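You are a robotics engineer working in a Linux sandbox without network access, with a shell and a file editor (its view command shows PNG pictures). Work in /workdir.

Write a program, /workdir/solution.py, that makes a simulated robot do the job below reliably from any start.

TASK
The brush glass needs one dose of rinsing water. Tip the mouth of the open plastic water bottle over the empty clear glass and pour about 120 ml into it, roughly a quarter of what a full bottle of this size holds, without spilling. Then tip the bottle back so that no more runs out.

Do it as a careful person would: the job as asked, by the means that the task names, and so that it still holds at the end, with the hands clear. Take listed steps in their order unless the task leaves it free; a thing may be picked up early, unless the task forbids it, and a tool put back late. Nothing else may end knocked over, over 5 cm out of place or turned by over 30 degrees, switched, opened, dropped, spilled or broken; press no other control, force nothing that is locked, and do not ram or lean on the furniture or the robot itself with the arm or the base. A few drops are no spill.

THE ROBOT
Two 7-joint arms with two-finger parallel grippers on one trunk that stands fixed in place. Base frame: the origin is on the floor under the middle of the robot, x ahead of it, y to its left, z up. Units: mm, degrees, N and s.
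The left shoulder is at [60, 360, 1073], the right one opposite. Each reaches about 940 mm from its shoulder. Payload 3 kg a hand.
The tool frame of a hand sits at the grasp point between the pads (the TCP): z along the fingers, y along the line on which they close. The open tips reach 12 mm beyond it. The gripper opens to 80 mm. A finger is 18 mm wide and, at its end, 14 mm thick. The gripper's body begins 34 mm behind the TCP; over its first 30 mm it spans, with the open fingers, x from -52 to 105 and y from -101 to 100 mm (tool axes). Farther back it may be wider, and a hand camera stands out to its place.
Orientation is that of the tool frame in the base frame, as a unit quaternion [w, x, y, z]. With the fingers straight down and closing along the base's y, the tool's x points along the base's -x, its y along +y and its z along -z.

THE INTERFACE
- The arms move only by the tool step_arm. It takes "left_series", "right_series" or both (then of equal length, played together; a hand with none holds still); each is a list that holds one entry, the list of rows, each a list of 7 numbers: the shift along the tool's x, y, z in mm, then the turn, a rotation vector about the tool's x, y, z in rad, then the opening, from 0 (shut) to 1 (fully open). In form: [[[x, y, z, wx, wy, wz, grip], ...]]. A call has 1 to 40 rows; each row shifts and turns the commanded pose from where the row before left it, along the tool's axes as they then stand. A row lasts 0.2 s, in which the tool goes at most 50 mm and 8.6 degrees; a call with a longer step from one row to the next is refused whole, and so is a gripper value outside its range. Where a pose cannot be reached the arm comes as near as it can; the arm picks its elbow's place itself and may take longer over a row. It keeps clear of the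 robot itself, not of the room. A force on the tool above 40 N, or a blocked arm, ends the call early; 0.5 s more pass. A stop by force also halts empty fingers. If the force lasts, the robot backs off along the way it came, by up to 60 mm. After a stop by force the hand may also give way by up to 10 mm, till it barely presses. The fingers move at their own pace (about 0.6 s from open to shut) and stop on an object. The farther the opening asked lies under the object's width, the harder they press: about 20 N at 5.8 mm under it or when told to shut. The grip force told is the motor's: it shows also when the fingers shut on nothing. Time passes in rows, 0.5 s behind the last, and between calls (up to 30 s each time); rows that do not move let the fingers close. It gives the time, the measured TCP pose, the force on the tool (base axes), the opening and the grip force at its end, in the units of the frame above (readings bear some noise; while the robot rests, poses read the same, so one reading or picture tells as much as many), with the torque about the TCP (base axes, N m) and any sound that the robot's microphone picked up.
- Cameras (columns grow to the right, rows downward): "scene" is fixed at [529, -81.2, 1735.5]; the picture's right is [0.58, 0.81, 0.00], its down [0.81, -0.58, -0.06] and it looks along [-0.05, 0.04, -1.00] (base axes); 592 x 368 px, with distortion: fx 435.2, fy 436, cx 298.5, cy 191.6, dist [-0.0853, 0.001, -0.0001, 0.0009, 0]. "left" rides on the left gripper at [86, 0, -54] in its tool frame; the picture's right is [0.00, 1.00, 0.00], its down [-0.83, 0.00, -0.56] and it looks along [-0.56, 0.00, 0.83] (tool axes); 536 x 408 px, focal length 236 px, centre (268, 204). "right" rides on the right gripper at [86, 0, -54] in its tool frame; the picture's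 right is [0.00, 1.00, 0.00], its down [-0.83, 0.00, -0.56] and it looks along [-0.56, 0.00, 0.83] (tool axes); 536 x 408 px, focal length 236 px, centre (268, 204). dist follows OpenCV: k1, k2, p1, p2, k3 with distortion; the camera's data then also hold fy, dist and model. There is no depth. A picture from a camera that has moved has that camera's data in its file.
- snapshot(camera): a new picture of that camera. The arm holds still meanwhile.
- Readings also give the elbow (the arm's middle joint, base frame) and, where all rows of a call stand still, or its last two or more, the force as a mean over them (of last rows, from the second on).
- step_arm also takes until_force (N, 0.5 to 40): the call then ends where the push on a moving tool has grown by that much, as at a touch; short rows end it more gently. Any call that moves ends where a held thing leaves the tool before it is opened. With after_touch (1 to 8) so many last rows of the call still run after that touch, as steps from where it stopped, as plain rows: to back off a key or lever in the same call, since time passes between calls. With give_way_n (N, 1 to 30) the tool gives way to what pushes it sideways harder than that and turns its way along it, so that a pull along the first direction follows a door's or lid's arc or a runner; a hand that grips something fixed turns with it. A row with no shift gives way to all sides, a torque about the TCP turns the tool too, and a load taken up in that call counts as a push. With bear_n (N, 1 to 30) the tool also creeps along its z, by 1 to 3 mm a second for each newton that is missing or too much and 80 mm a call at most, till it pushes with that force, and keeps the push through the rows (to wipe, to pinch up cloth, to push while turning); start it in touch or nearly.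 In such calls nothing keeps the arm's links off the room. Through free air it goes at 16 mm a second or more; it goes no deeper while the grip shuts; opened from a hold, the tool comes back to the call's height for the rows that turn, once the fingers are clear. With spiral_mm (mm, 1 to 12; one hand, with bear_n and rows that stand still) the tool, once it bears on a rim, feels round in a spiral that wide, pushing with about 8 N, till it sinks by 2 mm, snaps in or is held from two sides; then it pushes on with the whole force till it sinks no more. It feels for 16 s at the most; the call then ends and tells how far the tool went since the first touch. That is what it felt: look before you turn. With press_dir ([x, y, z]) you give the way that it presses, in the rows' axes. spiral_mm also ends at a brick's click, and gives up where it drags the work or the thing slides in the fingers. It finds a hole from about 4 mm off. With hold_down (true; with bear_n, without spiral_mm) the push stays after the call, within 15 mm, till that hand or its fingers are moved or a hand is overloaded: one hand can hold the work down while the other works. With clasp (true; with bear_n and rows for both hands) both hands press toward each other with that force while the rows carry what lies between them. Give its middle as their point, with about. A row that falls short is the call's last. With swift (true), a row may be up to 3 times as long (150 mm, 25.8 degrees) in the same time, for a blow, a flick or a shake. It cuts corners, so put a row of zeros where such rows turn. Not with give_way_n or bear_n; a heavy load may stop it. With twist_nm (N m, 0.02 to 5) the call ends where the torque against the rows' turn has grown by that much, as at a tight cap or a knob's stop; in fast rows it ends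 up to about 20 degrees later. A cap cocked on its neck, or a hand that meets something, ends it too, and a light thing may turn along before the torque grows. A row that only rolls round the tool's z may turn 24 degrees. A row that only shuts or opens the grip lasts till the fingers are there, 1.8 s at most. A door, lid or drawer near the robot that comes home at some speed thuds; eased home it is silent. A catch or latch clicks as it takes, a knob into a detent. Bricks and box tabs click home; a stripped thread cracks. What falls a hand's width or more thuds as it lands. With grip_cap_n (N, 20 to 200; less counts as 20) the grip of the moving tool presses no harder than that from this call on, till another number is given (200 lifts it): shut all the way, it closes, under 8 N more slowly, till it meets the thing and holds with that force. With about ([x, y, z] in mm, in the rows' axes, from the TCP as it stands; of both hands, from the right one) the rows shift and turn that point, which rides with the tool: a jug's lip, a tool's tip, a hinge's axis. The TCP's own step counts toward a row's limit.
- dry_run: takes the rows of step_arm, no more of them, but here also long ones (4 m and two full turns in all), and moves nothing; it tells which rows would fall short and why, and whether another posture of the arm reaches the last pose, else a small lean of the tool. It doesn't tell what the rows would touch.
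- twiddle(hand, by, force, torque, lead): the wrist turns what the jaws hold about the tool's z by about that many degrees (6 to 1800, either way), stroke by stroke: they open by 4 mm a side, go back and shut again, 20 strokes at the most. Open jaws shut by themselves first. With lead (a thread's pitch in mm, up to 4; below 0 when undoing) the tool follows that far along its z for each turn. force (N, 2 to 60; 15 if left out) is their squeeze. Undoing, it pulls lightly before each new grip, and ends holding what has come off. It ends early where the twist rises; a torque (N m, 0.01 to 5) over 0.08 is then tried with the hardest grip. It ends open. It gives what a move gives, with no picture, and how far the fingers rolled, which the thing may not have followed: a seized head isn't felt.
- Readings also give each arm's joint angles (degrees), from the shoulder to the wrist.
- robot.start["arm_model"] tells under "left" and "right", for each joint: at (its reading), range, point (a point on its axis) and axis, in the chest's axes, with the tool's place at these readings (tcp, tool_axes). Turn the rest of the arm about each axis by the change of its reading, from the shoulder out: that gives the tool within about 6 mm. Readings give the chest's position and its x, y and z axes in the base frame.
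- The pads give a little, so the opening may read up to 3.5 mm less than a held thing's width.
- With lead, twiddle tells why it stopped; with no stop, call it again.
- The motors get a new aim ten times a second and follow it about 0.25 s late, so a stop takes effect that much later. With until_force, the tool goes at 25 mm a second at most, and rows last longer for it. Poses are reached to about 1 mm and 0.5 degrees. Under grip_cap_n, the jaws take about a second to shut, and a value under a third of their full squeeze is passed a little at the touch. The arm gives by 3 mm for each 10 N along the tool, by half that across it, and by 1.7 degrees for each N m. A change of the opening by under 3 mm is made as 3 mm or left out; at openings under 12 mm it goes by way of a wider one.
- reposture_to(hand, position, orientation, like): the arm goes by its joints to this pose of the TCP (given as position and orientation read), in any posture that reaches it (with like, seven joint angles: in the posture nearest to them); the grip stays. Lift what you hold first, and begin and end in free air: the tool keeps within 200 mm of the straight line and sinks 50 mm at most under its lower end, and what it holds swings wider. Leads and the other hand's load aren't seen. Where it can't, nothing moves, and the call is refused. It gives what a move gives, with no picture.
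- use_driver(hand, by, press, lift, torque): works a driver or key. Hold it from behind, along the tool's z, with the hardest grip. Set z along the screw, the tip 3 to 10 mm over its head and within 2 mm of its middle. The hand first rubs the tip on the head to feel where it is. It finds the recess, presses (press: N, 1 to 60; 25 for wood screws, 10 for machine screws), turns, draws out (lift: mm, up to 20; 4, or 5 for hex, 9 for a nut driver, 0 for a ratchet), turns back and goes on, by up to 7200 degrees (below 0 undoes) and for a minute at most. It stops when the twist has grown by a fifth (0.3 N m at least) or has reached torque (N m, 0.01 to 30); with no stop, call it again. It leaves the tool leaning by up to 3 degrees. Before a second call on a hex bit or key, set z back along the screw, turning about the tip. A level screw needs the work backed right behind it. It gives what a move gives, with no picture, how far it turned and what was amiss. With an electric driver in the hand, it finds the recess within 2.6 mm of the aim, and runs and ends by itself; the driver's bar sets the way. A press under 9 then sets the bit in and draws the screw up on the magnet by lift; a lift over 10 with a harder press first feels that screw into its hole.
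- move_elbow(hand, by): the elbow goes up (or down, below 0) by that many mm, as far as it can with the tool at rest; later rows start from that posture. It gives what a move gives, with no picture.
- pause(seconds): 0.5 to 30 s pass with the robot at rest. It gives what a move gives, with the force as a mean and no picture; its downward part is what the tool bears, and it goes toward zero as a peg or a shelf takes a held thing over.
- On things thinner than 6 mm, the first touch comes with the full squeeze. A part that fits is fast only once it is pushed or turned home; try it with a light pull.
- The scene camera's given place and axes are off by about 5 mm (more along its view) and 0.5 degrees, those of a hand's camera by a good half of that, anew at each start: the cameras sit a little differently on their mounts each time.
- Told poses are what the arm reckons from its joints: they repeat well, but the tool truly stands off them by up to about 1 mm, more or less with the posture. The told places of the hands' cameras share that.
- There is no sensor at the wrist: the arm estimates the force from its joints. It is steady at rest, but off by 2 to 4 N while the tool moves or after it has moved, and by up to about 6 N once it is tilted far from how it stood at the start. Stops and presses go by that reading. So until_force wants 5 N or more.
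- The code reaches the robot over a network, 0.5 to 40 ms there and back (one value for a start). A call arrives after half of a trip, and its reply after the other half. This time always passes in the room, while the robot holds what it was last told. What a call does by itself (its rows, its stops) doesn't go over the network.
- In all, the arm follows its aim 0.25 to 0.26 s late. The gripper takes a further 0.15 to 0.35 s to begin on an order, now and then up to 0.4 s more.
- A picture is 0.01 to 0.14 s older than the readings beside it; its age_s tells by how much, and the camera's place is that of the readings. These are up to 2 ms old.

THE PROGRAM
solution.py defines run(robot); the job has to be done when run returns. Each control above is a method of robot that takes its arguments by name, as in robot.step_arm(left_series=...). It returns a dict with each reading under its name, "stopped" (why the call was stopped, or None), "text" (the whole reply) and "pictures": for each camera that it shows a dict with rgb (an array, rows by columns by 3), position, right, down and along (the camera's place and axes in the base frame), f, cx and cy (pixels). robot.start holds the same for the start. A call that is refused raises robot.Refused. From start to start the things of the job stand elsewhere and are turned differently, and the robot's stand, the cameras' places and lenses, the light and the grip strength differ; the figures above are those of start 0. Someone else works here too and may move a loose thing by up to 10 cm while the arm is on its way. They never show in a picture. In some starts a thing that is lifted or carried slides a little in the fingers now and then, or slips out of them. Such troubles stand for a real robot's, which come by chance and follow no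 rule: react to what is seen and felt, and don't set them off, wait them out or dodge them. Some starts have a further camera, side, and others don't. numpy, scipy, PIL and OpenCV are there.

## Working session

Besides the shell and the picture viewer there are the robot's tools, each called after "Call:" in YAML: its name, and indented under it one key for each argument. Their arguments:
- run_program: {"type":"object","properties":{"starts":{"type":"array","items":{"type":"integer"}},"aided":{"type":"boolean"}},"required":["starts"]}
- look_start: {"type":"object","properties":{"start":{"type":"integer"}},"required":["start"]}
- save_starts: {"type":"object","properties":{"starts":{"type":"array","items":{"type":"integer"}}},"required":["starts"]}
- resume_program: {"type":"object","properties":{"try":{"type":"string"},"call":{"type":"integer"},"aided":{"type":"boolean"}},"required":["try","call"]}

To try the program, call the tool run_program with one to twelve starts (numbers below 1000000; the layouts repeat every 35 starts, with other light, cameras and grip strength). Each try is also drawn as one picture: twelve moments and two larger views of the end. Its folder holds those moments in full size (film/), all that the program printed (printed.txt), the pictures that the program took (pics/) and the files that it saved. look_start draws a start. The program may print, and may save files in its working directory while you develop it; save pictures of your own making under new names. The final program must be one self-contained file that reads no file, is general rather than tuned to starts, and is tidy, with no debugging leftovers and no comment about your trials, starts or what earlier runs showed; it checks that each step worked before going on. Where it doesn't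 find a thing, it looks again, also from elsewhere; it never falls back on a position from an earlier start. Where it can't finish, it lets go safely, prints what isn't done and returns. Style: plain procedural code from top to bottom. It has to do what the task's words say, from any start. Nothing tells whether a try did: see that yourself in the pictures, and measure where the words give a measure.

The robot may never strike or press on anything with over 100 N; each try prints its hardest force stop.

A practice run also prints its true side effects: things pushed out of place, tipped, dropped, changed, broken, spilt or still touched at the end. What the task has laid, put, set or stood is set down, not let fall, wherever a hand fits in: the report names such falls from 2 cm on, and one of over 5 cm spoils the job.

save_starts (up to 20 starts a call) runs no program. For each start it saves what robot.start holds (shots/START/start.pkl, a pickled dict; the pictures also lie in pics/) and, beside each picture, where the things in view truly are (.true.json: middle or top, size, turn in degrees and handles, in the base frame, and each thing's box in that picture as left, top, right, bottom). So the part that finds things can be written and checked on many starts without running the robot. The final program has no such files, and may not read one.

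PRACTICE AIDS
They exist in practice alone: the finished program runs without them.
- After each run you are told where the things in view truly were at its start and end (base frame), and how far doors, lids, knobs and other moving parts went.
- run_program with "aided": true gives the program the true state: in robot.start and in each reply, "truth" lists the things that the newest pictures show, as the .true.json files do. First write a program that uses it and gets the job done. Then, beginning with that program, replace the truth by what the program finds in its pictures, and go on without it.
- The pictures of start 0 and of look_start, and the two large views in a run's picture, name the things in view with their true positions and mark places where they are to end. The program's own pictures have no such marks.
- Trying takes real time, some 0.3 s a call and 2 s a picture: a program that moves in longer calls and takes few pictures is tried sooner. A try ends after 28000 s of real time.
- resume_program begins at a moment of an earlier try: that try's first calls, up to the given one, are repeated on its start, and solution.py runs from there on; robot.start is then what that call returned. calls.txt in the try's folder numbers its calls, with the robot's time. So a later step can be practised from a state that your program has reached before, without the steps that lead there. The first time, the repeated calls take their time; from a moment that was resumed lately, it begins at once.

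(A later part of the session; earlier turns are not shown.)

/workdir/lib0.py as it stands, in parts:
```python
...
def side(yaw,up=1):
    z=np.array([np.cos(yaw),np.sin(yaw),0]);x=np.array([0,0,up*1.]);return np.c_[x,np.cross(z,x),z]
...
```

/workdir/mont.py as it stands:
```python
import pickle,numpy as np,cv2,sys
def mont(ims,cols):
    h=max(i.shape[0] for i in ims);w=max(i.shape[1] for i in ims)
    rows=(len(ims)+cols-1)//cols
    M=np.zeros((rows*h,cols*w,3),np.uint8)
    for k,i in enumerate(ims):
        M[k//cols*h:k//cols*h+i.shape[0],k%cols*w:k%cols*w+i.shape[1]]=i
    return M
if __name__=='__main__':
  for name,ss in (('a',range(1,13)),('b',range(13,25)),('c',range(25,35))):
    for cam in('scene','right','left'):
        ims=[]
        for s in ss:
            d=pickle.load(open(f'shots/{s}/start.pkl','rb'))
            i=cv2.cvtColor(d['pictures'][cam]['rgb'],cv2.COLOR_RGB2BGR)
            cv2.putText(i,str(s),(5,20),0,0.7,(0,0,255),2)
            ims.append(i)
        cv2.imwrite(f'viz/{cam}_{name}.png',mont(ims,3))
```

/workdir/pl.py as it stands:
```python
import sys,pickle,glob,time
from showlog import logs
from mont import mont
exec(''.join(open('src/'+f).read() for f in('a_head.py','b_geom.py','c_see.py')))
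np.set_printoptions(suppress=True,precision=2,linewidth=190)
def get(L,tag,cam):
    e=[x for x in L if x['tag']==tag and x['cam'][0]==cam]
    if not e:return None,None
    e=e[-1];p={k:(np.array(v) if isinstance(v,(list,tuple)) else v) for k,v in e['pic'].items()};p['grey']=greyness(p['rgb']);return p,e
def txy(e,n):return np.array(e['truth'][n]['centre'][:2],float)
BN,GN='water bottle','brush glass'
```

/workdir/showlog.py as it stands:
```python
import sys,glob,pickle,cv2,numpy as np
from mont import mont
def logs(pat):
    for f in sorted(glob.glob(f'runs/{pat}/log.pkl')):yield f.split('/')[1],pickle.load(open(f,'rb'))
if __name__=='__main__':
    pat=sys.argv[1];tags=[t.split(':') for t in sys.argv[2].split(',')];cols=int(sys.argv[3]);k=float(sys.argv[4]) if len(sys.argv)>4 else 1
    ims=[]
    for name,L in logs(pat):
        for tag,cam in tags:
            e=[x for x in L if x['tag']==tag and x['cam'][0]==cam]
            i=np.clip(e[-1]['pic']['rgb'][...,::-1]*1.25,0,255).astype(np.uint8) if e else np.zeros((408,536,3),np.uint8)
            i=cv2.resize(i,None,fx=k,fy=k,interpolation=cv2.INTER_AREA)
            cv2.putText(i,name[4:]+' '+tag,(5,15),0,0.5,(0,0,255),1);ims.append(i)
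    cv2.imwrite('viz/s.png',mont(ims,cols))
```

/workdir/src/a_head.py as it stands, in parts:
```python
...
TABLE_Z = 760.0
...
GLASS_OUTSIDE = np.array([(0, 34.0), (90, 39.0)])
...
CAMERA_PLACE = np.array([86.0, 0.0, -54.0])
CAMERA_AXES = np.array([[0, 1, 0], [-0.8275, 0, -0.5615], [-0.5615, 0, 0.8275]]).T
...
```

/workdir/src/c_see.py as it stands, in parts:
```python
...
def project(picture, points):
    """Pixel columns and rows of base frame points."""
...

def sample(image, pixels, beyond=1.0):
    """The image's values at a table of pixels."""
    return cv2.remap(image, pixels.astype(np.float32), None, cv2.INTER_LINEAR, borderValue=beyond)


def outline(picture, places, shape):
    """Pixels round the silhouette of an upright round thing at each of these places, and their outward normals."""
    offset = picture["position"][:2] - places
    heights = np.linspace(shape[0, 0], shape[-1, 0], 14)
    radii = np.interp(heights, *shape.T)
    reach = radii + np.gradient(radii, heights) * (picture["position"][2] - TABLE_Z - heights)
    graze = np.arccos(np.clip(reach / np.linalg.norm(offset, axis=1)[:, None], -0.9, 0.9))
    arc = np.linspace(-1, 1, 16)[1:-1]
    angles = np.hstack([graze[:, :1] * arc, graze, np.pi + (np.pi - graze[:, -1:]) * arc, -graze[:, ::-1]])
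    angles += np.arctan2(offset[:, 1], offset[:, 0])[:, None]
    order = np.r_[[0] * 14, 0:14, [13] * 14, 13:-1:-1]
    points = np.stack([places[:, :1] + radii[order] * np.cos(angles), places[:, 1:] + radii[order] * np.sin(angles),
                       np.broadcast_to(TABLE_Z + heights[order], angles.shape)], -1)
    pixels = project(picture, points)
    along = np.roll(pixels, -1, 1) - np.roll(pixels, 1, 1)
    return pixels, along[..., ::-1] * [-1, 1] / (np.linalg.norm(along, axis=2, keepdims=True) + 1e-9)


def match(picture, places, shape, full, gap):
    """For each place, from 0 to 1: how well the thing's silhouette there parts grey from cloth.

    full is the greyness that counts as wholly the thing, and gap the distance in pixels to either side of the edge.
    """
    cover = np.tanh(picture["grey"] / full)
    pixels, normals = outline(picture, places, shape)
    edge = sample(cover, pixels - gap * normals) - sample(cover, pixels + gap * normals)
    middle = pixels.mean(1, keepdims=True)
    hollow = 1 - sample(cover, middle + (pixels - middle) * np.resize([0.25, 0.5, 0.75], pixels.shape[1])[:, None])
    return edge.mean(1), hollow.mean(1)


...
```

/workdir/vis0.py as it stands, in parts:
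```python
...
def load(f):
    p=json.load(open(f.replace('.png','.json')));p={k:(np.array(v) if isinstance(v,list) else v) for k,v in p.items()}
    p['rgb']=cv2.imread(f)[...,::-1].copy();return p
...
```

View /workdir/viz/s1.png

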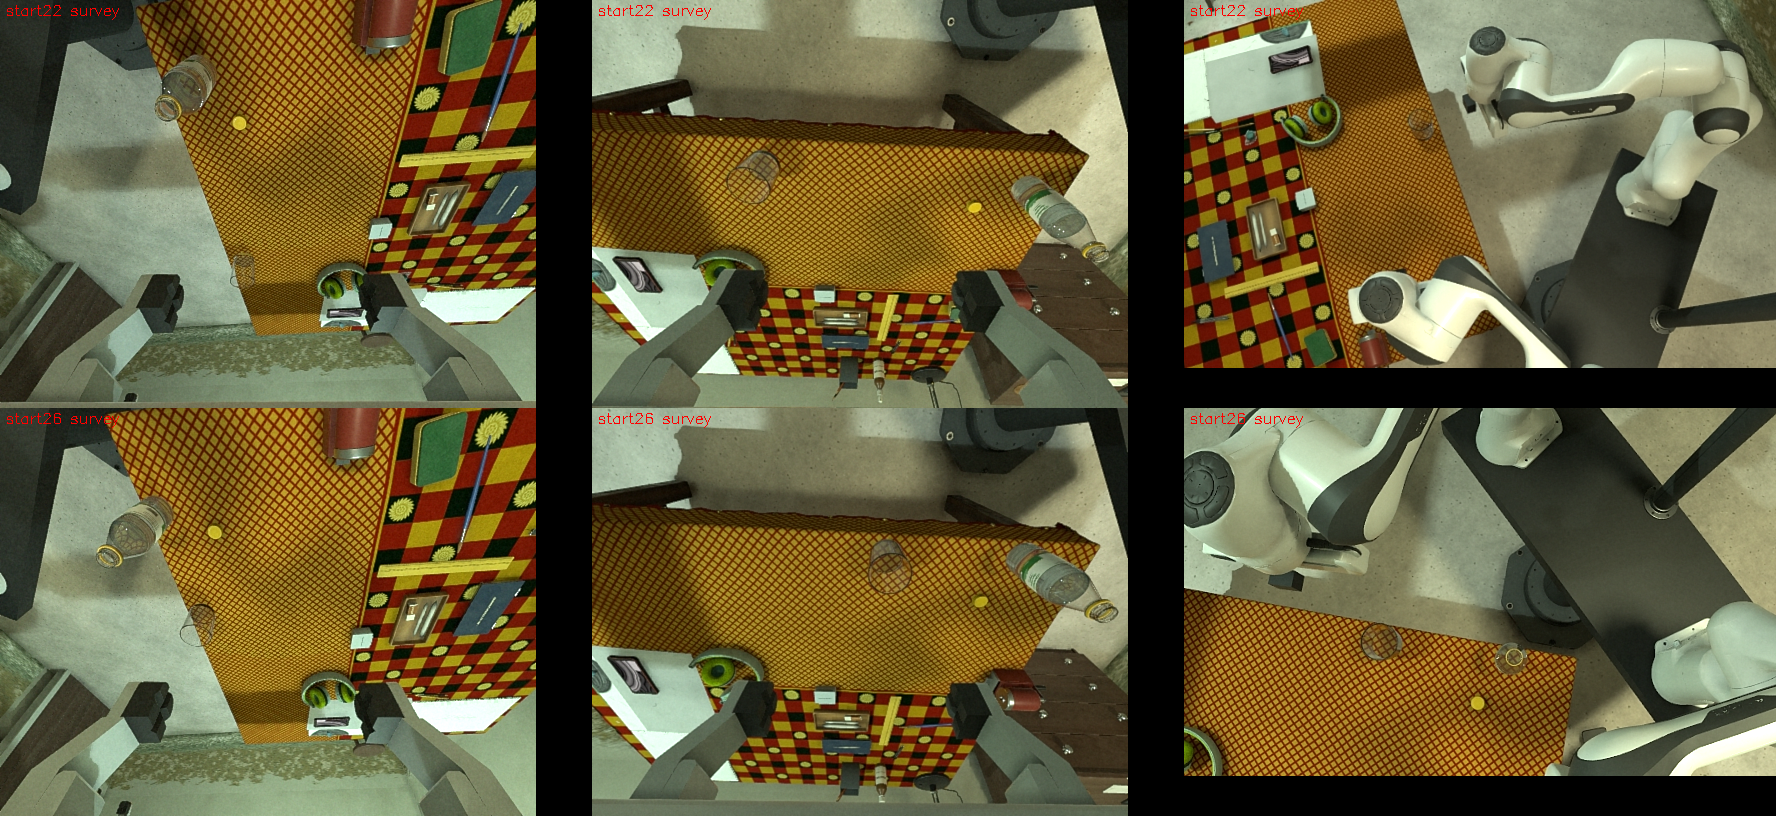

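```bash
cd /workdir && python3 - <<'E'
s=open('src/c_see.py').read()
i=s.index('def sample');j=s.index('def outline')
s=s[:i]+'''def sample(image, pixels):
    """The image's values at a table of pixels; NaN beyond its border."""
    return cv2.remap(image, pixels.astype(np.float32), None, cv2.INTER_LINEAR, borderValue=(np.nan,) * 4)


'''+s[j:]
i=s.index('def match')
s=s[:i]+'''def match(picture, places, thing, gap):
    """For each place, up to 1: how well the thing's silhouette there parts grey from cloth, gap pixels to each side."""
    pixels, normals = outline(picture, places, thing["shape"])
    cover = np.tanh(picture["grey"] / 0.1)
    edge = np.nan_to_num(sample(cover, pixels - gap * normals) - sample(cover, pixels + gap * normals))
    middle = pixels.mean(1, keepdims=True)
    inside = sample(picture["grey"], middle + (pixels - middle) * np.resize([0.25, 0.5, 0.75], (pixels.shape[1], 1)))
    hollow = np.nan_to_num(np.clip(1 - inside / thing["grey"], 0, 1))
    return edge.mean(1) - thing["solid"] * hollow.mean(1)


def grid(centre, span, step):
    offsets = np.arange(-span, span + step / 2, step)
    return centre + np.stack(np.meshgrid(offsets, offsets), -1)


def find_cloth(pictures):
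    """The outline of the evenly checked cloth that all these pictures show on the table."""
    cells = grid(np.array([700.0, -80.0]), 600, 5)
    points = np.dstack([cells, np.full(cells.shape[:2], TABLE_Z)])
    even = np.ones(cells.shape[:2], bool)
    for picture in pictures:
        pixels = project(picture, points)
        colour = cv2.GaussianBlur(sample(cv2.blur(picture["rgb"].astype(np.float32), (3, 3)), pixels), (9, 9), 2)
        hue, grey = colour[..., 1] / (colour[..., 0] + 1), cv2.blur(sample(picture["grey"], pixels), (3, 3))
        plain = np.abs(grey) < 0.07
        even &= plain & (np.abs(hue - np.median(hue[plain & even])) < 0.1)
    count, labels, stats, _ = cv2.connectedComponentsWithStats(cv2.morphologyEx(even.astype(np.uint8), cv2.MORPH_OPEN, np.ones((9, 9))))
    return cv2.convexHull(cells[np.isin(labels, 1 + np.flatnonzero(stats[1:, 4] > 400))].astype(np.float32)), even, cells
'''
open('src/c_see.py','w').write(s)
E
cat > t_cloth.py <<'E'
from pl import *
ims=[]
for name,L in logs('006*'):
    ps=[get(L,'survey',c)[0] for c in 'lr'];e=get(L,'survey','s')[1];B,G=txy(e,BN),txy(e,GN)
    h,even,cells=find_cloth(ps);im=np.dstack([even*200]*3).astype(np.uint8)
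    f=lambda p:((p-cells[0,0])/5).astype(np.int32)
    cv2.polylines(im,[f(h)],True,(0,255,0));cv2.circle(im,tuple(f(B).tolist()),6,(0,0,255));cv2.circle(im,tuple(f(G).tolist()),7,(255,0,255));ims.append(cv2.resize(im,None,fx=1.5,fy=1.5))
    print(name,cv2.pointPolygonTest(h,tuple(B),True),cv2.pointPolygonTest(h,tuple(G),True))
cv2.imwrite('viz/s.png',mont(ims,4))
E
python3 t_cloth.py
```

```text
numpy/_core/fromnumeric.py:3860: RuntimeWarning: Mean of empty slice.
  return _methods._mean(a, axis=axis, dtype=dtype,
numpy/_core/_methods.py:144: RuntimeWarning: invalid value encountered in divide
  ret = ret.dtype.type(ret / rcount)
Traceback (most recent call last):
  File "/workdir/t_cloth.py", line 7, in <module>
    cv2.polylines(im,[f(h)],True,(0,255,0));cv2.circle(im,tuple(f(B).tolist()),6,(0,0,255));cv2.circle(im,tuple(f(G).tolist()),7,(255,0,255));ims.append(cv2.resize(im,None,fx=1.5,fy=1.5))
                      ~^^^
  File "/workdir/t_cloth.py", line 6, in <lambda>
    f=lambda p:((p-cells[0,0])/5).astype(np.int32)
                 ~^~~~~~~~~~~
TypeError: unsupported operand type(s) for -: 'NoneType' and 'float'
```

View /workdir/viz/s.png

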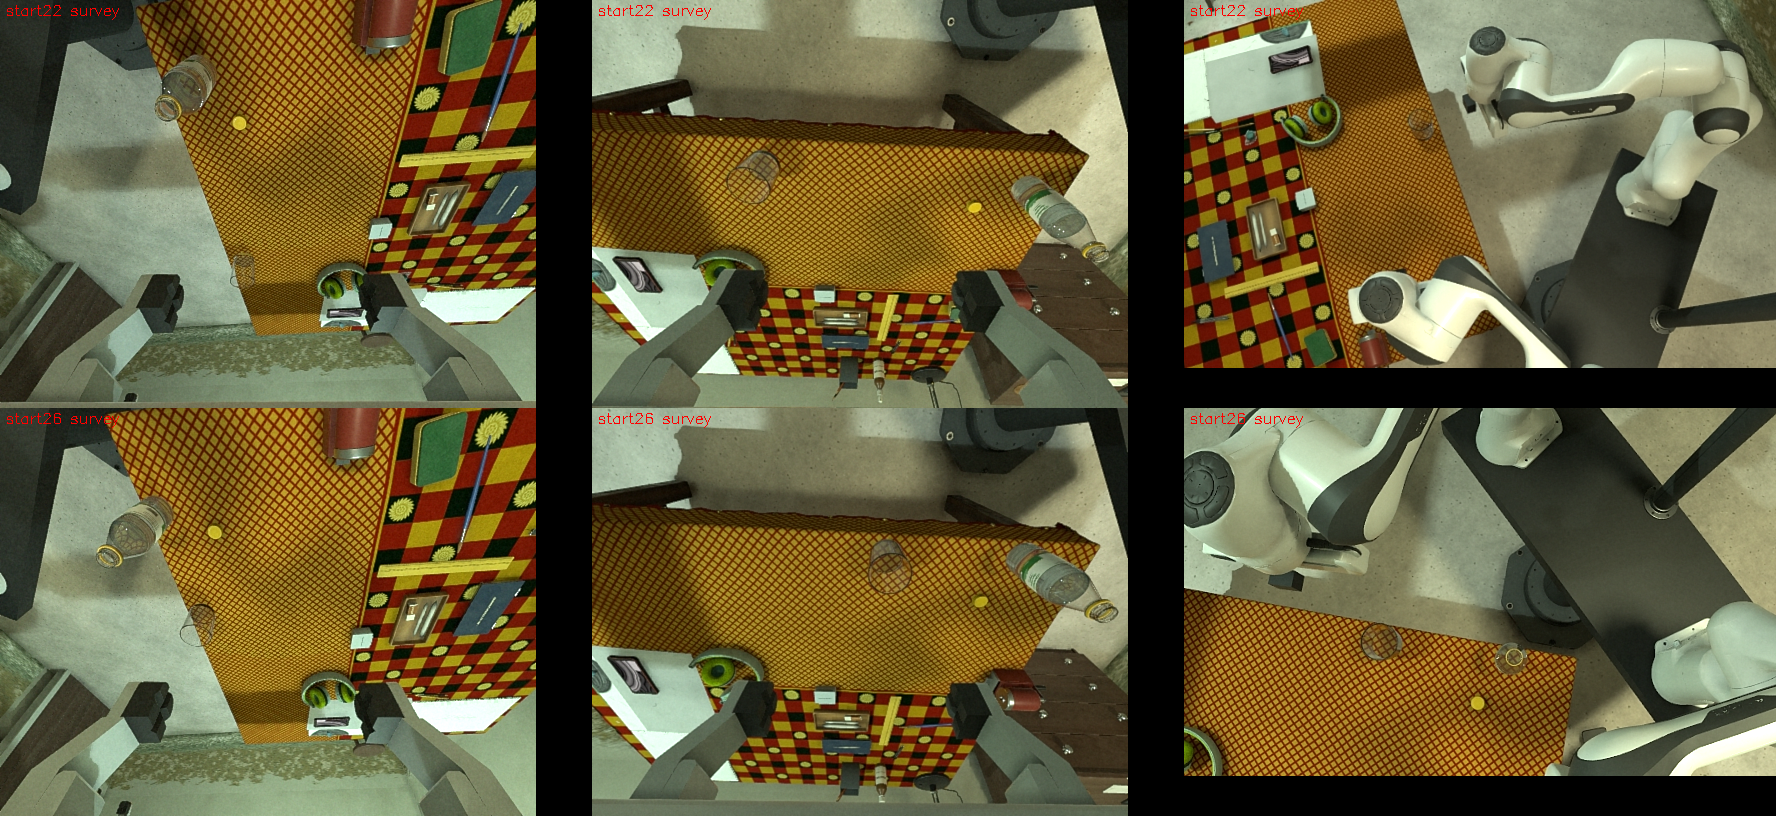

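```bash
cd /workdir && sed -i 's/cv2.blur(sample(picture\["grey"\], pixels), (3, 3))/cv2.GaussianBlur(sample(picture["grey"], pixels), (3, 3), 1)/' src/c_see.py && python3 t_cloth.py
```

```text
numpy/_core/fromnumeric.py:3860: RuntimeWarning: Mean of empty slice.
  return _methods._mean(a, axis=axis, dtype=dtype,
numpy/_core/_methods.py:144: RuntimeWarning: invalid value encountered in divide
  ret = ret.dtype.type(ret / rcount)
Traceback (most recent call last):
  File "/workdir/t_cloth.py", line 7, in <module>
    cv2.polylines(im,[f(h)],True,(0,255,0));cv2.circle(im,tuple(f(B).tolist()),6,(0,0,255));cv2.circle(im,tuple(f(G).tolist()),7,(255,0,255));ims.append(cv2.resize(im,None,fx=1.5,fy=1.5))
                      ~^^^
  File "/workdir/t_cloth.py", line 6, in <lambda>
    f=lambda p:((p-cells[0,0])/5).astype(np.int32)
                 ~^~~~~~~~~~~
TypeError: unsupported operand type(s) for -: 'NoneType' and 'float'
```

View /workdir/viz/s.png

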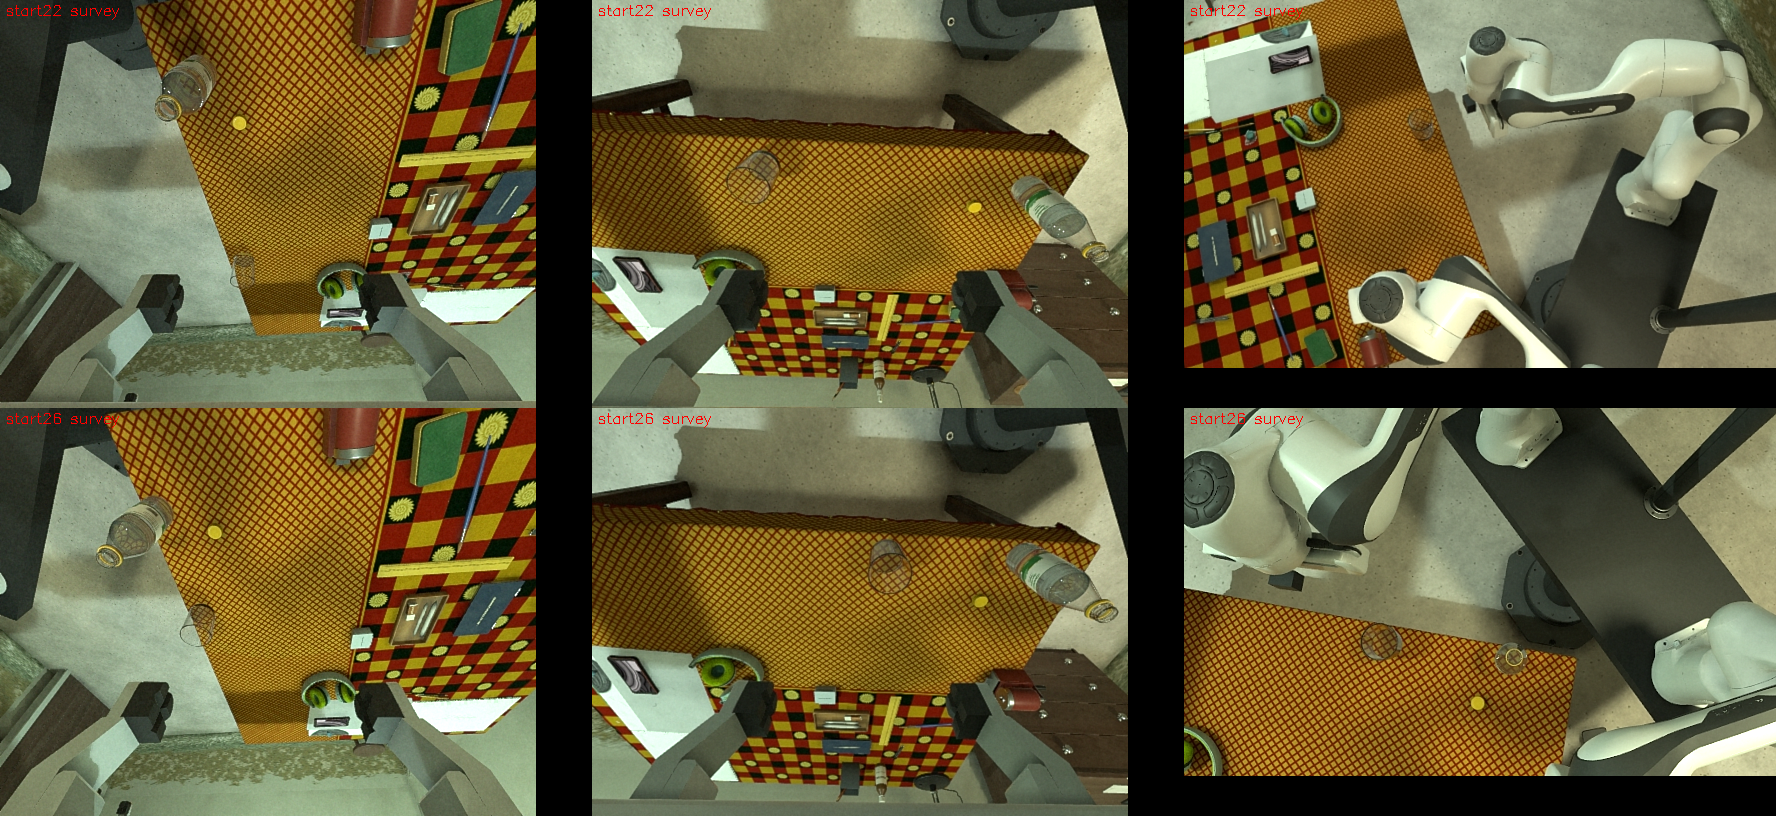

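```bash
cd /workdir && sed -i 's/np.median(hue\[plain & even\])/np.nanmedian(hue[plain \& even])/' src/c_see.py && python3 t_cloth.py
```

```text
006_start11 104.25873210829545 215.44055041197078
006_start13 220.28190882673633 174.1733099521944
006_start17 48.15038843853785 163.0500696608215
006_start22 -28.0 42.76717648635908
006_start26 -27.898495074058392 36.980347970890236
006_start29 34.64823227814083 67.91076111640803
006_start3 192.48933987685888 57.58989709710189
006_start32 136.8946528036391 235.26784442564534
006_start6 101.27686615815999 110.06537815940791
006_start7 57.982756057296896 138.59292911256333
006_start8 178.28001141549433 207.06782592988597
006_start9 192.68689264921554 83.90789447396963
```

View /workdir/viz/s.png

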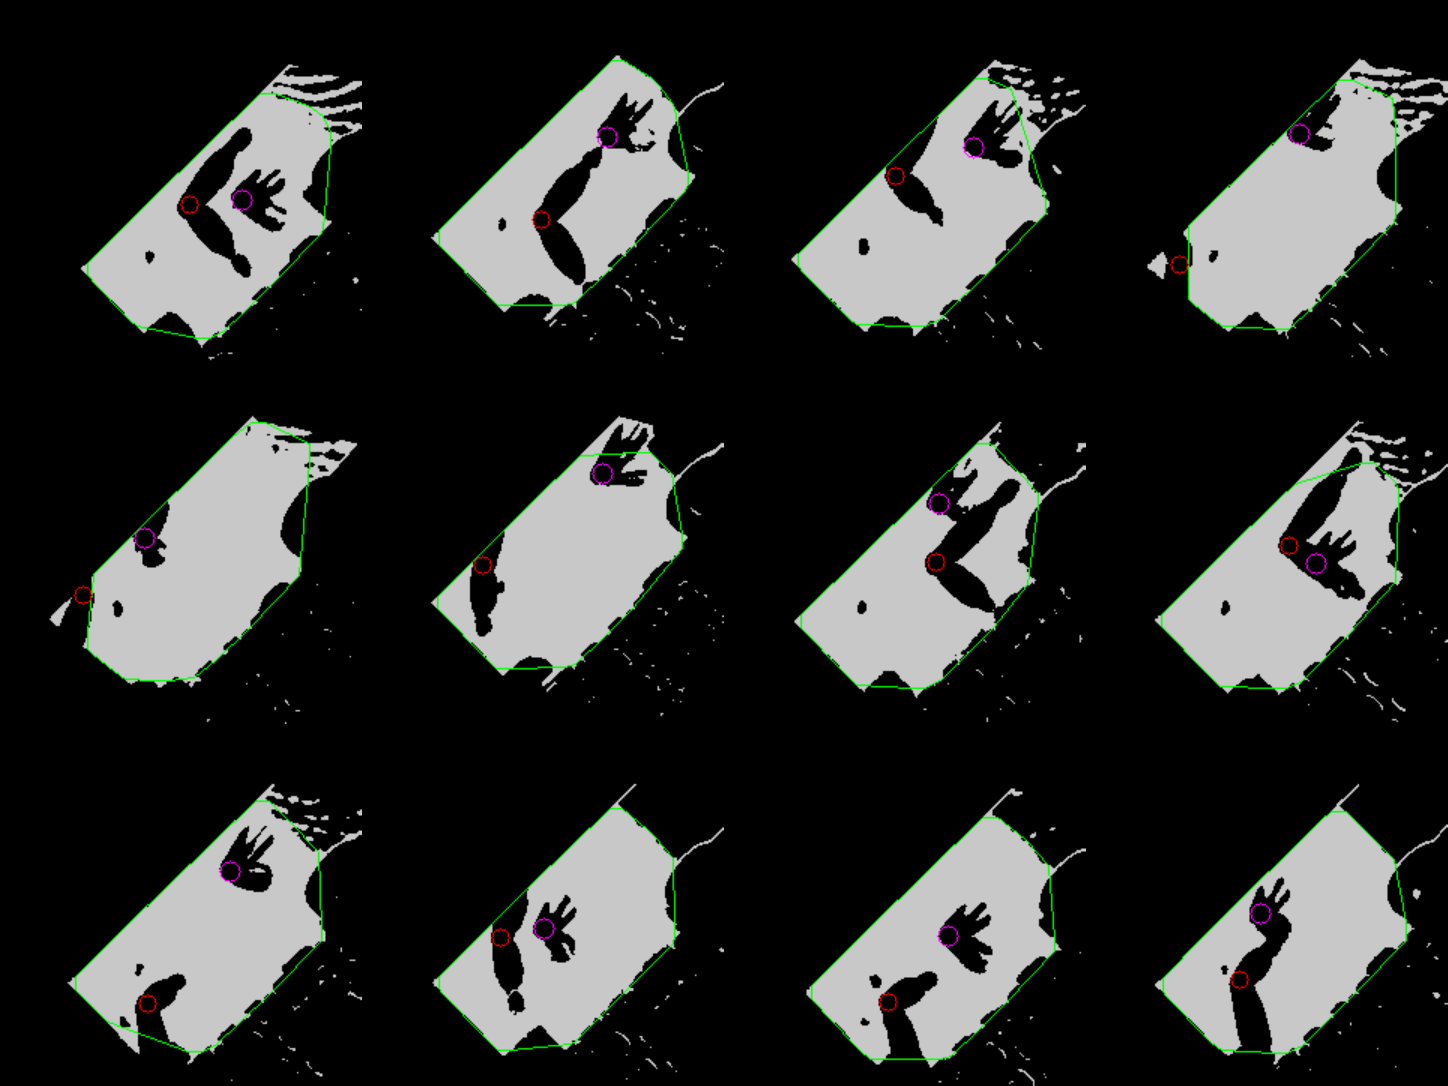

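```bash
cd /workdir && python3 - <<'E'
s=open('src/c_see.py').read()
i=s.index('    count, labels, stats')
s=s[:i]+'''    even = cv2.morphologyEx(even.astype(np.uint8), cv2.MORPH_OPEN, np.ones((9, 9))) > 0
    return cv2.boxPoints(cv2.minAreaRect(cells[even].astype(np.float32))) if even.any() else None


def on_cloth(cloth, places):
    """Which of the places leave room for a foot inside the cloth's corners."""
    sides = cloth[[1, 3]] - cloth[0]
    lengths = np.linalg.norm(sides, axis=1)
    along = (places - cloth[0]) @ sides.T / lengths
    return ((along > 15) & (along < lengths - 15)).all(1)
'''
s=s.replace('"""The outline of the evenly','"""The corners of the evenly')
open('src/c_see.py','w').write(s)
E
cat > t_det.py <<'E'
from pl import *
BOT=dict(shape=np.array([(0,29),(6,32),(128,32),(138,30.5)],float),grey=0.25,solid=0.6)
GLA=dict(shape=GLASS_OUTSIDE,grey=0.05,solid=0.4)
for name,L in logs(sys.argv[1]):
    ps=[get(L,'survey',c)[0] for c in 'lrs'];e=get(L,'survey','s')[1];B,G=txy(e,BN),txy(e,GN);t=time.time()
    cl=find_cloth(ps[:2]);P=grid(np.array([700.,-80]),600,6).reshape(-1,2);P=P[on_cloth(cl,P)]
    row=[]
    for th,T in((BOT,B),(GLA,G)):
        S=[match(p,P,th,2.5) for p in ps];tot=sum(S)
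        ok=np.linalg.norm(P-B,axis=1)>70 if T is G else np.ones(len(P),bool)
        k=np.argmax(np.where(ok,tot,-9));far=ok&(np.linalg.norm(P-T,axis=1)>40);k2=np.argmax(np.where(far,tot,-9))
        row.append('err %s sc %.2f %s | 2nd %.2f at %s'%(P[k]-T,tot[k],np.array([s[k] for s in S]),tot[k2],P[k2]-(G if T is B else B)))
    print(name[9:],'%.1f'%(time.time()-t),*row,sep='   ')
E
python3 t_det.py '00[56]*'
```

```text
0   1.4   err [-2.  5.] sc 0.88 [0.19 0.51 0.18] | 2nd 0.55 at [ 563. -202.]   err [11.  2.] sc 1.31 [0.36 0.61 0.34] | 2nd 1.03 at [520. 131.]
15   1.3   err [2. 4.] sc 1.50 [0.44 0.55 0.51] | 2nd 0.72 at [378.  84.]   err [294. 276.] sc 1.26 [ 0.41 -0.01  0.86] | 2nd 1.26 at [ 620. -164.]
2   1.1   err [2. 1.] sc 1.00 [0.47 0.3  0.23] | 2nd 0.52 at [ 501. -204.]   err [ 3. -6.] sc 1.52 [0.39 0.67 0.46] | 2nd 0.75 at [ 524. -215.]
4   1.2   err [-10.  -4.] sc 1.53 [0.55 0.43 0.55] | 2nd 0.89 at [374. -63.]   err [-4. -3.] sc 1.79 [0.64 0.58 0.57] | 2nd 1.14 at [ 392. -232.]
11   0.9   err [-6.  0.] sc 1.12 [0.45 0.52 0.15] | 2nd 0.45 at [343. -59.]   err [1. 1.] sc 1.37 [0.39 0.63 0.36] | 2nd 0.70 at [516. -72.]
13   1.0   err [ 1. -1.] sc 1.53 [0.62 0.58 0.33] | 2nd 0.45 at [304.  43.]   err [ 4. -5.] sc 1.64 [0.67 0.49 0.48] | 2nd 0.94 at [ 511. -235.]
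17   1.0   err [6. 5.] sc 1.21 [0.41 0.6  0.2 ] | 2nd 0.19 at [258.  92.]   err [ 6. -4.] sc 1.37 [0.58 0.53 0.26] | 2nd 1.06 at [390. 215.]
22   1.0   err [ 0. -6.] sc 0.77 [0.43 0.34 0.  ] | 2nd 0.67 at [393.  31.]   err [375. 169.] sc 0.86 [-0.2   0.01  1.05] | 2nd 0.86 at [ 774. -264.]
26   1.1   err [7. 4.] sc 1.05 [0.25 0.44 0.36] | 2nd 0.69 at [ 639. -195.]   err [-3.  3.] sc 1.26 [0.31 0.68 0.28] | 2nd 0.81 at [613.  28.]
29   0.9   err [-2. -3.] sc 1.34 [0.11 0.66 0.57] | 2nd 0.56 at [-263.  646.]   err [-5. -2.] sc 1.91 [0.74 0.73 0.45] | 2nd 1.23 at [ 706. -177.]
3   0.8   err [-6.  5.] sc 1.34 [0.54 0.34 0.47] | 2nd 0.55 at [322. 117.]   err [-2.  3.] sc 1.38 [0.43 0.37 0.58] | 2nd 0.72 at [246. 143.]
32   0.9   err [-5. -4.] sc 1.29 [0.55 0.63 0.12] | 2nd 0.33 at [-249.  448.]   err [-3.  4.] sc 0.98 [0.47 0.26 0.25] | 2nd 0.60 at [391. -16.]
6   0.9   err [ 2. -2.] sc 1.07 [0.67 0.34 0.05] | 2nd 0.80 at [207. 314.]   err [201. 320.] sc 1.39 [0.44 0.51 0.44] | 2nd 1.39 at [ 476. -122.]
7   0.8   err [-1. -6.] sc 1.34 [0.19 0.7  0.45] | 2nd 0.63 at [443. -78.]   err [-7.  0.] sc 1.47 [0.52 0.23 0.72] | 2nd 0.94 at [ 629. -132.]
8   1.1   err [ 0. -4.] sc 1.22 [0.46 0.22 0.53] | 2nd 0.56 at [385. -95.]   err [1. 1.] sc 1.54 [0.52 0.45 0.57] | 2nd 1.17 at [456. -88.]
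9   0.9   err [-4. -2.] sc 1.33 [0.45 0.38 0.5 ] | 2nd 0.48 at [478. -31.]   err [-2. -1.] sc 1.34 [0.39 0.52 0.43] | 2nd 0.69 at [ 584. -278.]
```

```bash
cd /workdir && python3 - <<'E'
from t_plan import *
R=[]
for s in range(35):
    T={}
    for f in glob.glob(f'shots/{s}/pics/*.true.json'):
        for t in json.load(open(f))['things']:T[t['name']]=np.array(t['centre'][:2])
    B,G=T['water bottle'],T['brush glass'];sh=np.array([60,-360]);v=lambda p:(p[0]+p[1])/2**.5;u=lambda p:(p[0]-p[1])/2**.5
    l=T.get('lid')
    R.append([np.linalg.norm(B-sh),np.linalg.norm(G-sh)]+([v(B)-v(l)+155,v(G)-v(l)+155,u(B)-u(l),u(G)-u(l)] if l is not None else [np.nan]*4))
    if s==6:print({k:(int(v(p)-v(l)+155),int(u(p)-u(l)),int(np.linalg.norm(p-sh))) for k,p in T.items()})
R=np.array(R);print(np.nanmin(R,0).round(),np.nanmax(R,0).round())
E
```

```text
{'water bottle': (260, -61, 809), 'brush glass': (142, 445, 822), 'lid': (155, 0, 702), 'sharpener crank': (415, -237, 990), 'shavings tray': (414, -149, 972)}
[ 554.  586.   48.   48. -101.  191.] [888. 916. 273. 272. 298. 629.]
```

```bash
cd /workdir && cat > t_pad.py <<'E'
from pl import *
ims=[]
for name,L in list(logs('006*'))[:4]:
    ps=[get(L,t,'r')[0] for t in('survey','over','far','near')]
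    g=np.min([p['grey'] for p in ps],0)
    a=np.clip(ps[3]['rgb'][255:365,90:200,::-1]*2.,0,255).astype(np.uint8);b=np.clip(ps[2]['rgb'][255:365,336:446,::-1]*2.,0,255).astype(np.uint8)
    c=cv2.applyColorMap(np.clip((g[255:365,90:200]+.05)*300,0,255).astype(np.uint8),cv2.COLORMAP_TURBO)
    ims+=[cv2.resize(x,None,fx=3.6,fy=3.6,interpolation=cv2.INTER_CUBIC) for x in(a,b,c)]
cv2.imwrite('viz/s.png',mont(ims,3))
E
python3 t_pad.py
```

```text
(no output)
```

View /workdir/viz/s.png

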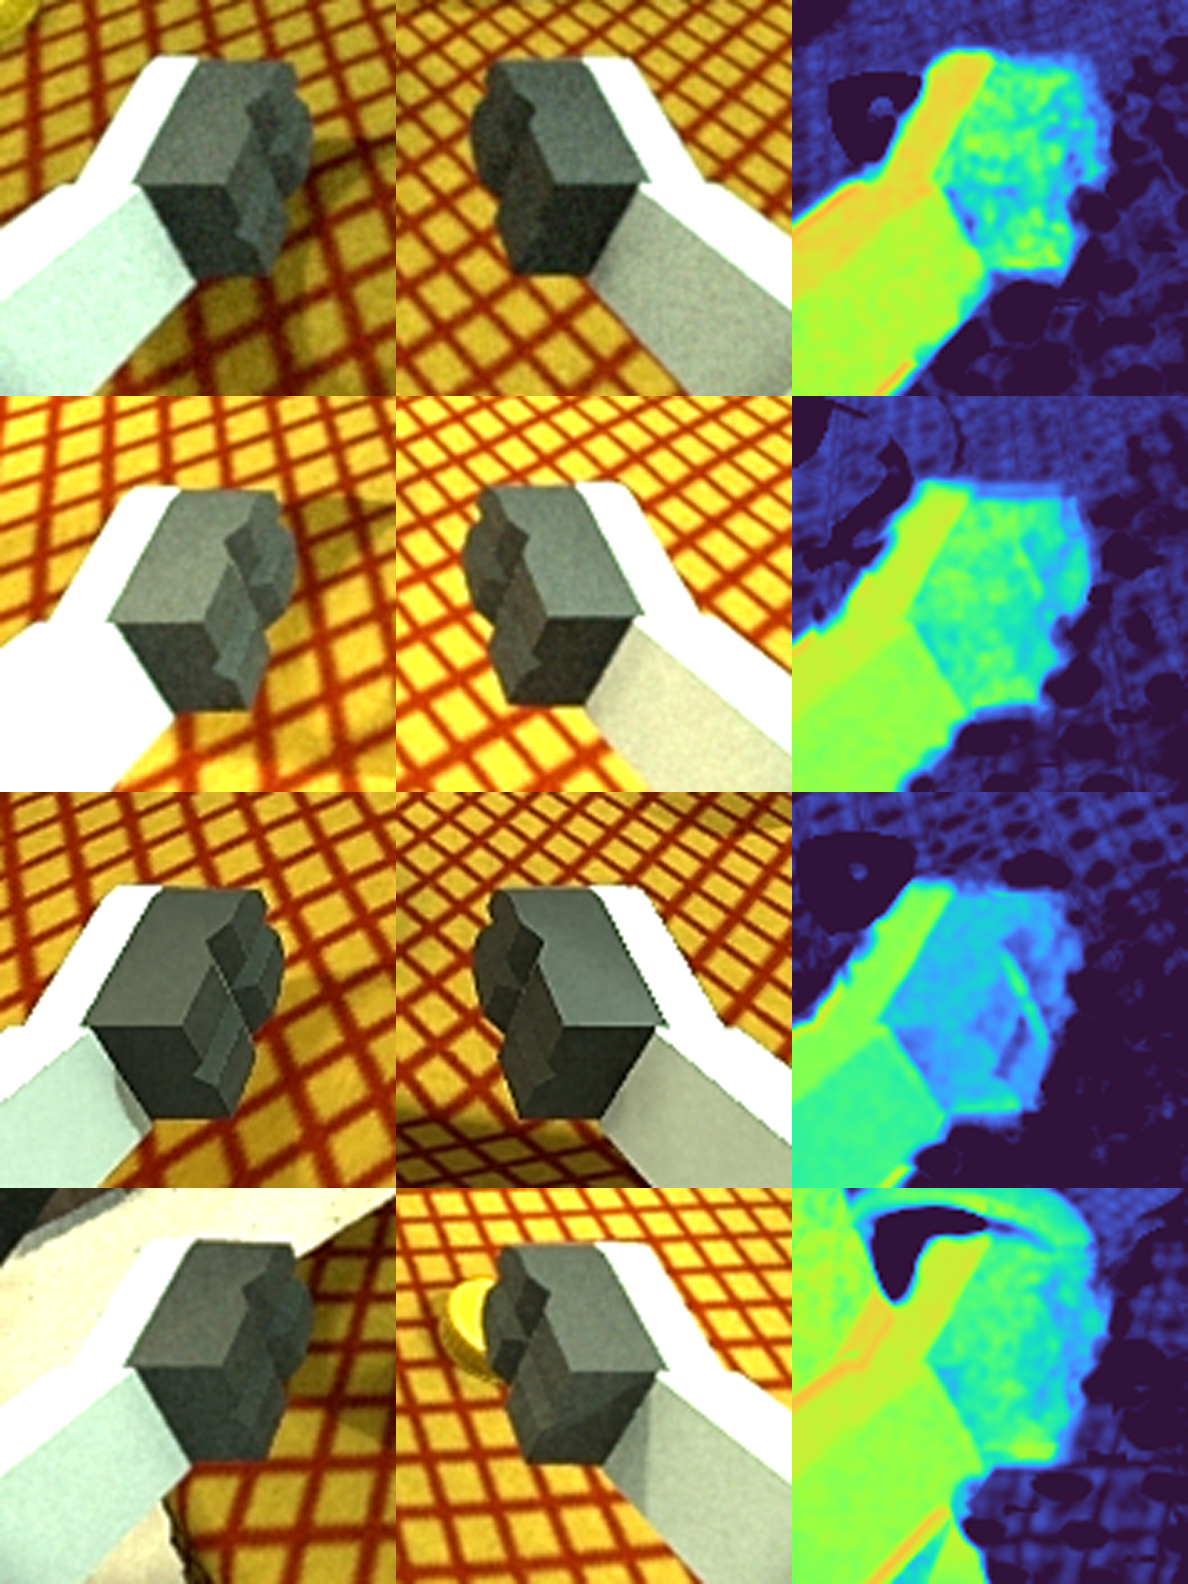

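```bash
cd /workdir && cat > t_pad2.py <<'E'
from pl import *
from scipy.optimize import minimize
def cube(centre,span,step):
    ax=[np.arange(-s,s+step/2,step) for s in np.broadcast_to(span,3)]
    return centre+np.stack(np.meshgrid(*ax),-1).reshape(-1,3)
def toolcam(p):return dict(p,position=CAMERA_PLACE,right=CAMERA_AXES[:,0],down=CAMERA_AXES[:,1],along=CAMERA_AXES[:,2])
def seat(p,C,g=0.6):
    light=np.sqrt(cv2.GaussianBlur(p['rgb'][...,1].astype(np.float32),(0,0),0.8));v=toolcam(p)
    t=np.linspace(0.1,0.85,10)[:,None];e=np.vstack([C[1]+(C[0]-C[1])*t,C[1]+(C[2]-C[1])*t]);e=np.vstack([e,e*[1,-1,1]]);o=np.sign(e[:,1:2])*[0,g,0]
    best=np.zeros(3)
    for span,step in((8,0.8),(1,0.2),(0.2,0.05)):
        S=cube(best,span,step)[:,None]
        sc=(sample(light,project(v,e+o-S))-sample(light,project(v,e-o-S))).mean(1);best=S[np.argmax(sc),0]
    return best,sc.max()
if __name__=='__main__':
    C=np.array([[9.5,50,9.5],[9.2,50,-5],[-10,50,-4.6]])
    for name,L in logs('00[56]*'):
        print(name[9:],*['%s %.1f'%seat(get(L,t,c)[0],C) for t,c in(('survey','r'),('far','r'),('near','r'),('survey','l'),('low','l'))],sep='  ')
E
python3 t_pad2.py
```

```text
0  [1.3  2.35 3.75] 3.2  [1.35 2.35 3.75] 4.8  [1.35 2.35 3.75] 4.8  [ 3.7  -0.25 -3.4 ] 3.6  [-0.15 -2.7  -0.95] 2.6
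15  [ 4.    0.65 -2.3 ] 3.6  [ 4.05  0.6  -2.3 ] 5.4  [ 4.05  0.6  -2.3 ] 5.4  [-4.35  0.55  1.7 ] 3.3  [-4.4  0.5  1.6] 4.2
2  [ 4.6   0.65 -6.15] 2.7  [ 4.6   0.6  -6.15] 4.5  [ 4.6   0.6  -6.15] 4.4  [ 2.8   0.55 -0.3 ] 3.6  [-0.9  -1.85  2.05] 2.6
4  [-1.85  3.6   1.35] 3.0  [-1.75  3.6   1.45] 4.8  [-1.75  3.6   1.45] 5.0  [2.1  4.25 1.15] 3.6  [2.05 4.2  1.  ] 4.1
11  [ 0.45  0.6  -0.85] 3.4  [ 0.5   0.55 -0.85] 4.7  [ 0.5   0.55 -0.85] 4.9  [ 0.55  0.2  -5.75] 3.4  [ 0.65  0.3  -6.  ] 4.1
13  [2.05 2.1  2.4 ] 3.6  [2.1  2.05 2.4 ] 5.3  [2.1  2.05 2.4 ] 5.4  [ 1.75  1.25 -0.5 ] 3.2  [ 1.7   1.2  -0.65] 4.6
17  [-0.45  2.15  5.05] 3.8  [-0.45  2.1   5.05] 5.2  [-0.45  2.1   5.05] 5.2  [ 3.15  0.45 -2.2 ] 3.2  [ 3.2  0.5 -2.4] 4.5
22  [-1.65 -0.05  0.15] 3.7  [-1.65 -0.05  0.15] 5.0  [-1.65 -0.05  0.2 ] 4.5  [ 3.65 -1.6  -2.1 ] 3.3  [ 3.7  -1.55 -2.3 ] 4.1
26  [ 6.75 -0.8  -5.  ] 3.3  [ 6.9  -0.8  -4.95] 3.8  [ 6.9  -0.8  -4.95] 4.0  [0.6  1.9  0.35] 3.4  [0.6  1.85 0.35] 3.1
29  [ 1.85 -1.1   0.45] 3.4  [ 1.9  -1.15  0.4 ] 4.7  [ 1.9  -1.15  0.4 ] 4.7  [ 3.55 -1.65 -5.85] 3.0  [ 3.55 -1.65 -6.  ] 4.2
3  [ 0.15 -2.   -3.2 ] 3.8  [ 0.15 -2.05 -3.2 ] 5.5  [ 0.2  -2.05 -3.25] 5.7  [ 0.3  -0.45 -2.95] 3.0  [ 0.4  -0.45 -3.05] 3.6
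32  [ 1.   -0.65 -1.05] 3.6  [ 1.05 -0.65 -1.05] 5.0  [ 1.05 -0.65 -1.05] 5.0  [ 5.8   2.75 -6.55] 3.1  [ 2.05  0.3  -3.95] 2.6
6  [-0.35  0.65  5.4 ] 3.6  [-0.3   0.55  5.35] 4.5  [-0.3   0.55  5.4 ] 4.6  [2.55 1.4  1.3 ] 3.4  [2.6  1.35 1.25] 4.2
7  [ 1.45  3.75 -2.9 ] 4.0  [ 1.35  3.65 -2.85] 5.6  [ 1.4  3.7 -2.9] 5.6  [ 0.95 -1.2  -1.15] 3.3  [ 8.25  3.45 -6.  ] 3.2
8  [ 4.4   3.1  -0.05] 3.9  [ 4.4   3.05 -0.05] 5.3  [ 4.4   3.05 -0.05] 5.3  [-1.1   1.85  3.1 ] 3.2  [ 6.3   6.9  -1.45] 3.2
9  [-4.4   0.4   7.25] 3.0  [-4.4   0.35  7.2 ] 4.6  [-4.4   0.35  7.2 ] 4.1  [-0.65 -2.2  -3.45] 2.9  [-0.6  -2.15 -3.55] 2.6
```

```bash
cd /workdir && cat > t_ringv.py <<'E'
from pl import *
ims=[]
for name,L in logs('006_start1[37]'):
    for t in('near','gripped','beside','t66'):
        p=get(L,t,'r')[0];a=np.clip(p['rgb'][0:210,160:376,::-1]*1.5,0,255).astype(np.uint8);ims.append(cv2.resize(a,None,fx=2,fy=2,interpolation=cv2.INTER_CUBIC))
    for t in('near','gripped','beside','t66'):
        p=get(L,t,'r')[0];R,G,B=cv2.split(cv2.GaussianBlur(p['rgb'].astype(np.float32),(0,0),.8));y=(np.minimum(R,G*1.1)-B)/(R+15)
        ims.append(cv2.resize(cv2.applyColorMap(np.clip(y[0:210,160:376]*300,0,255).astype(np.uint8),cv2.COLORMAP_TURBO),None,fx=2,fy=2))
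cv2.imwrite('viz/s.png',mont(ims,4))
E
python3 t_ringv.py
```

```text
(no output)
```

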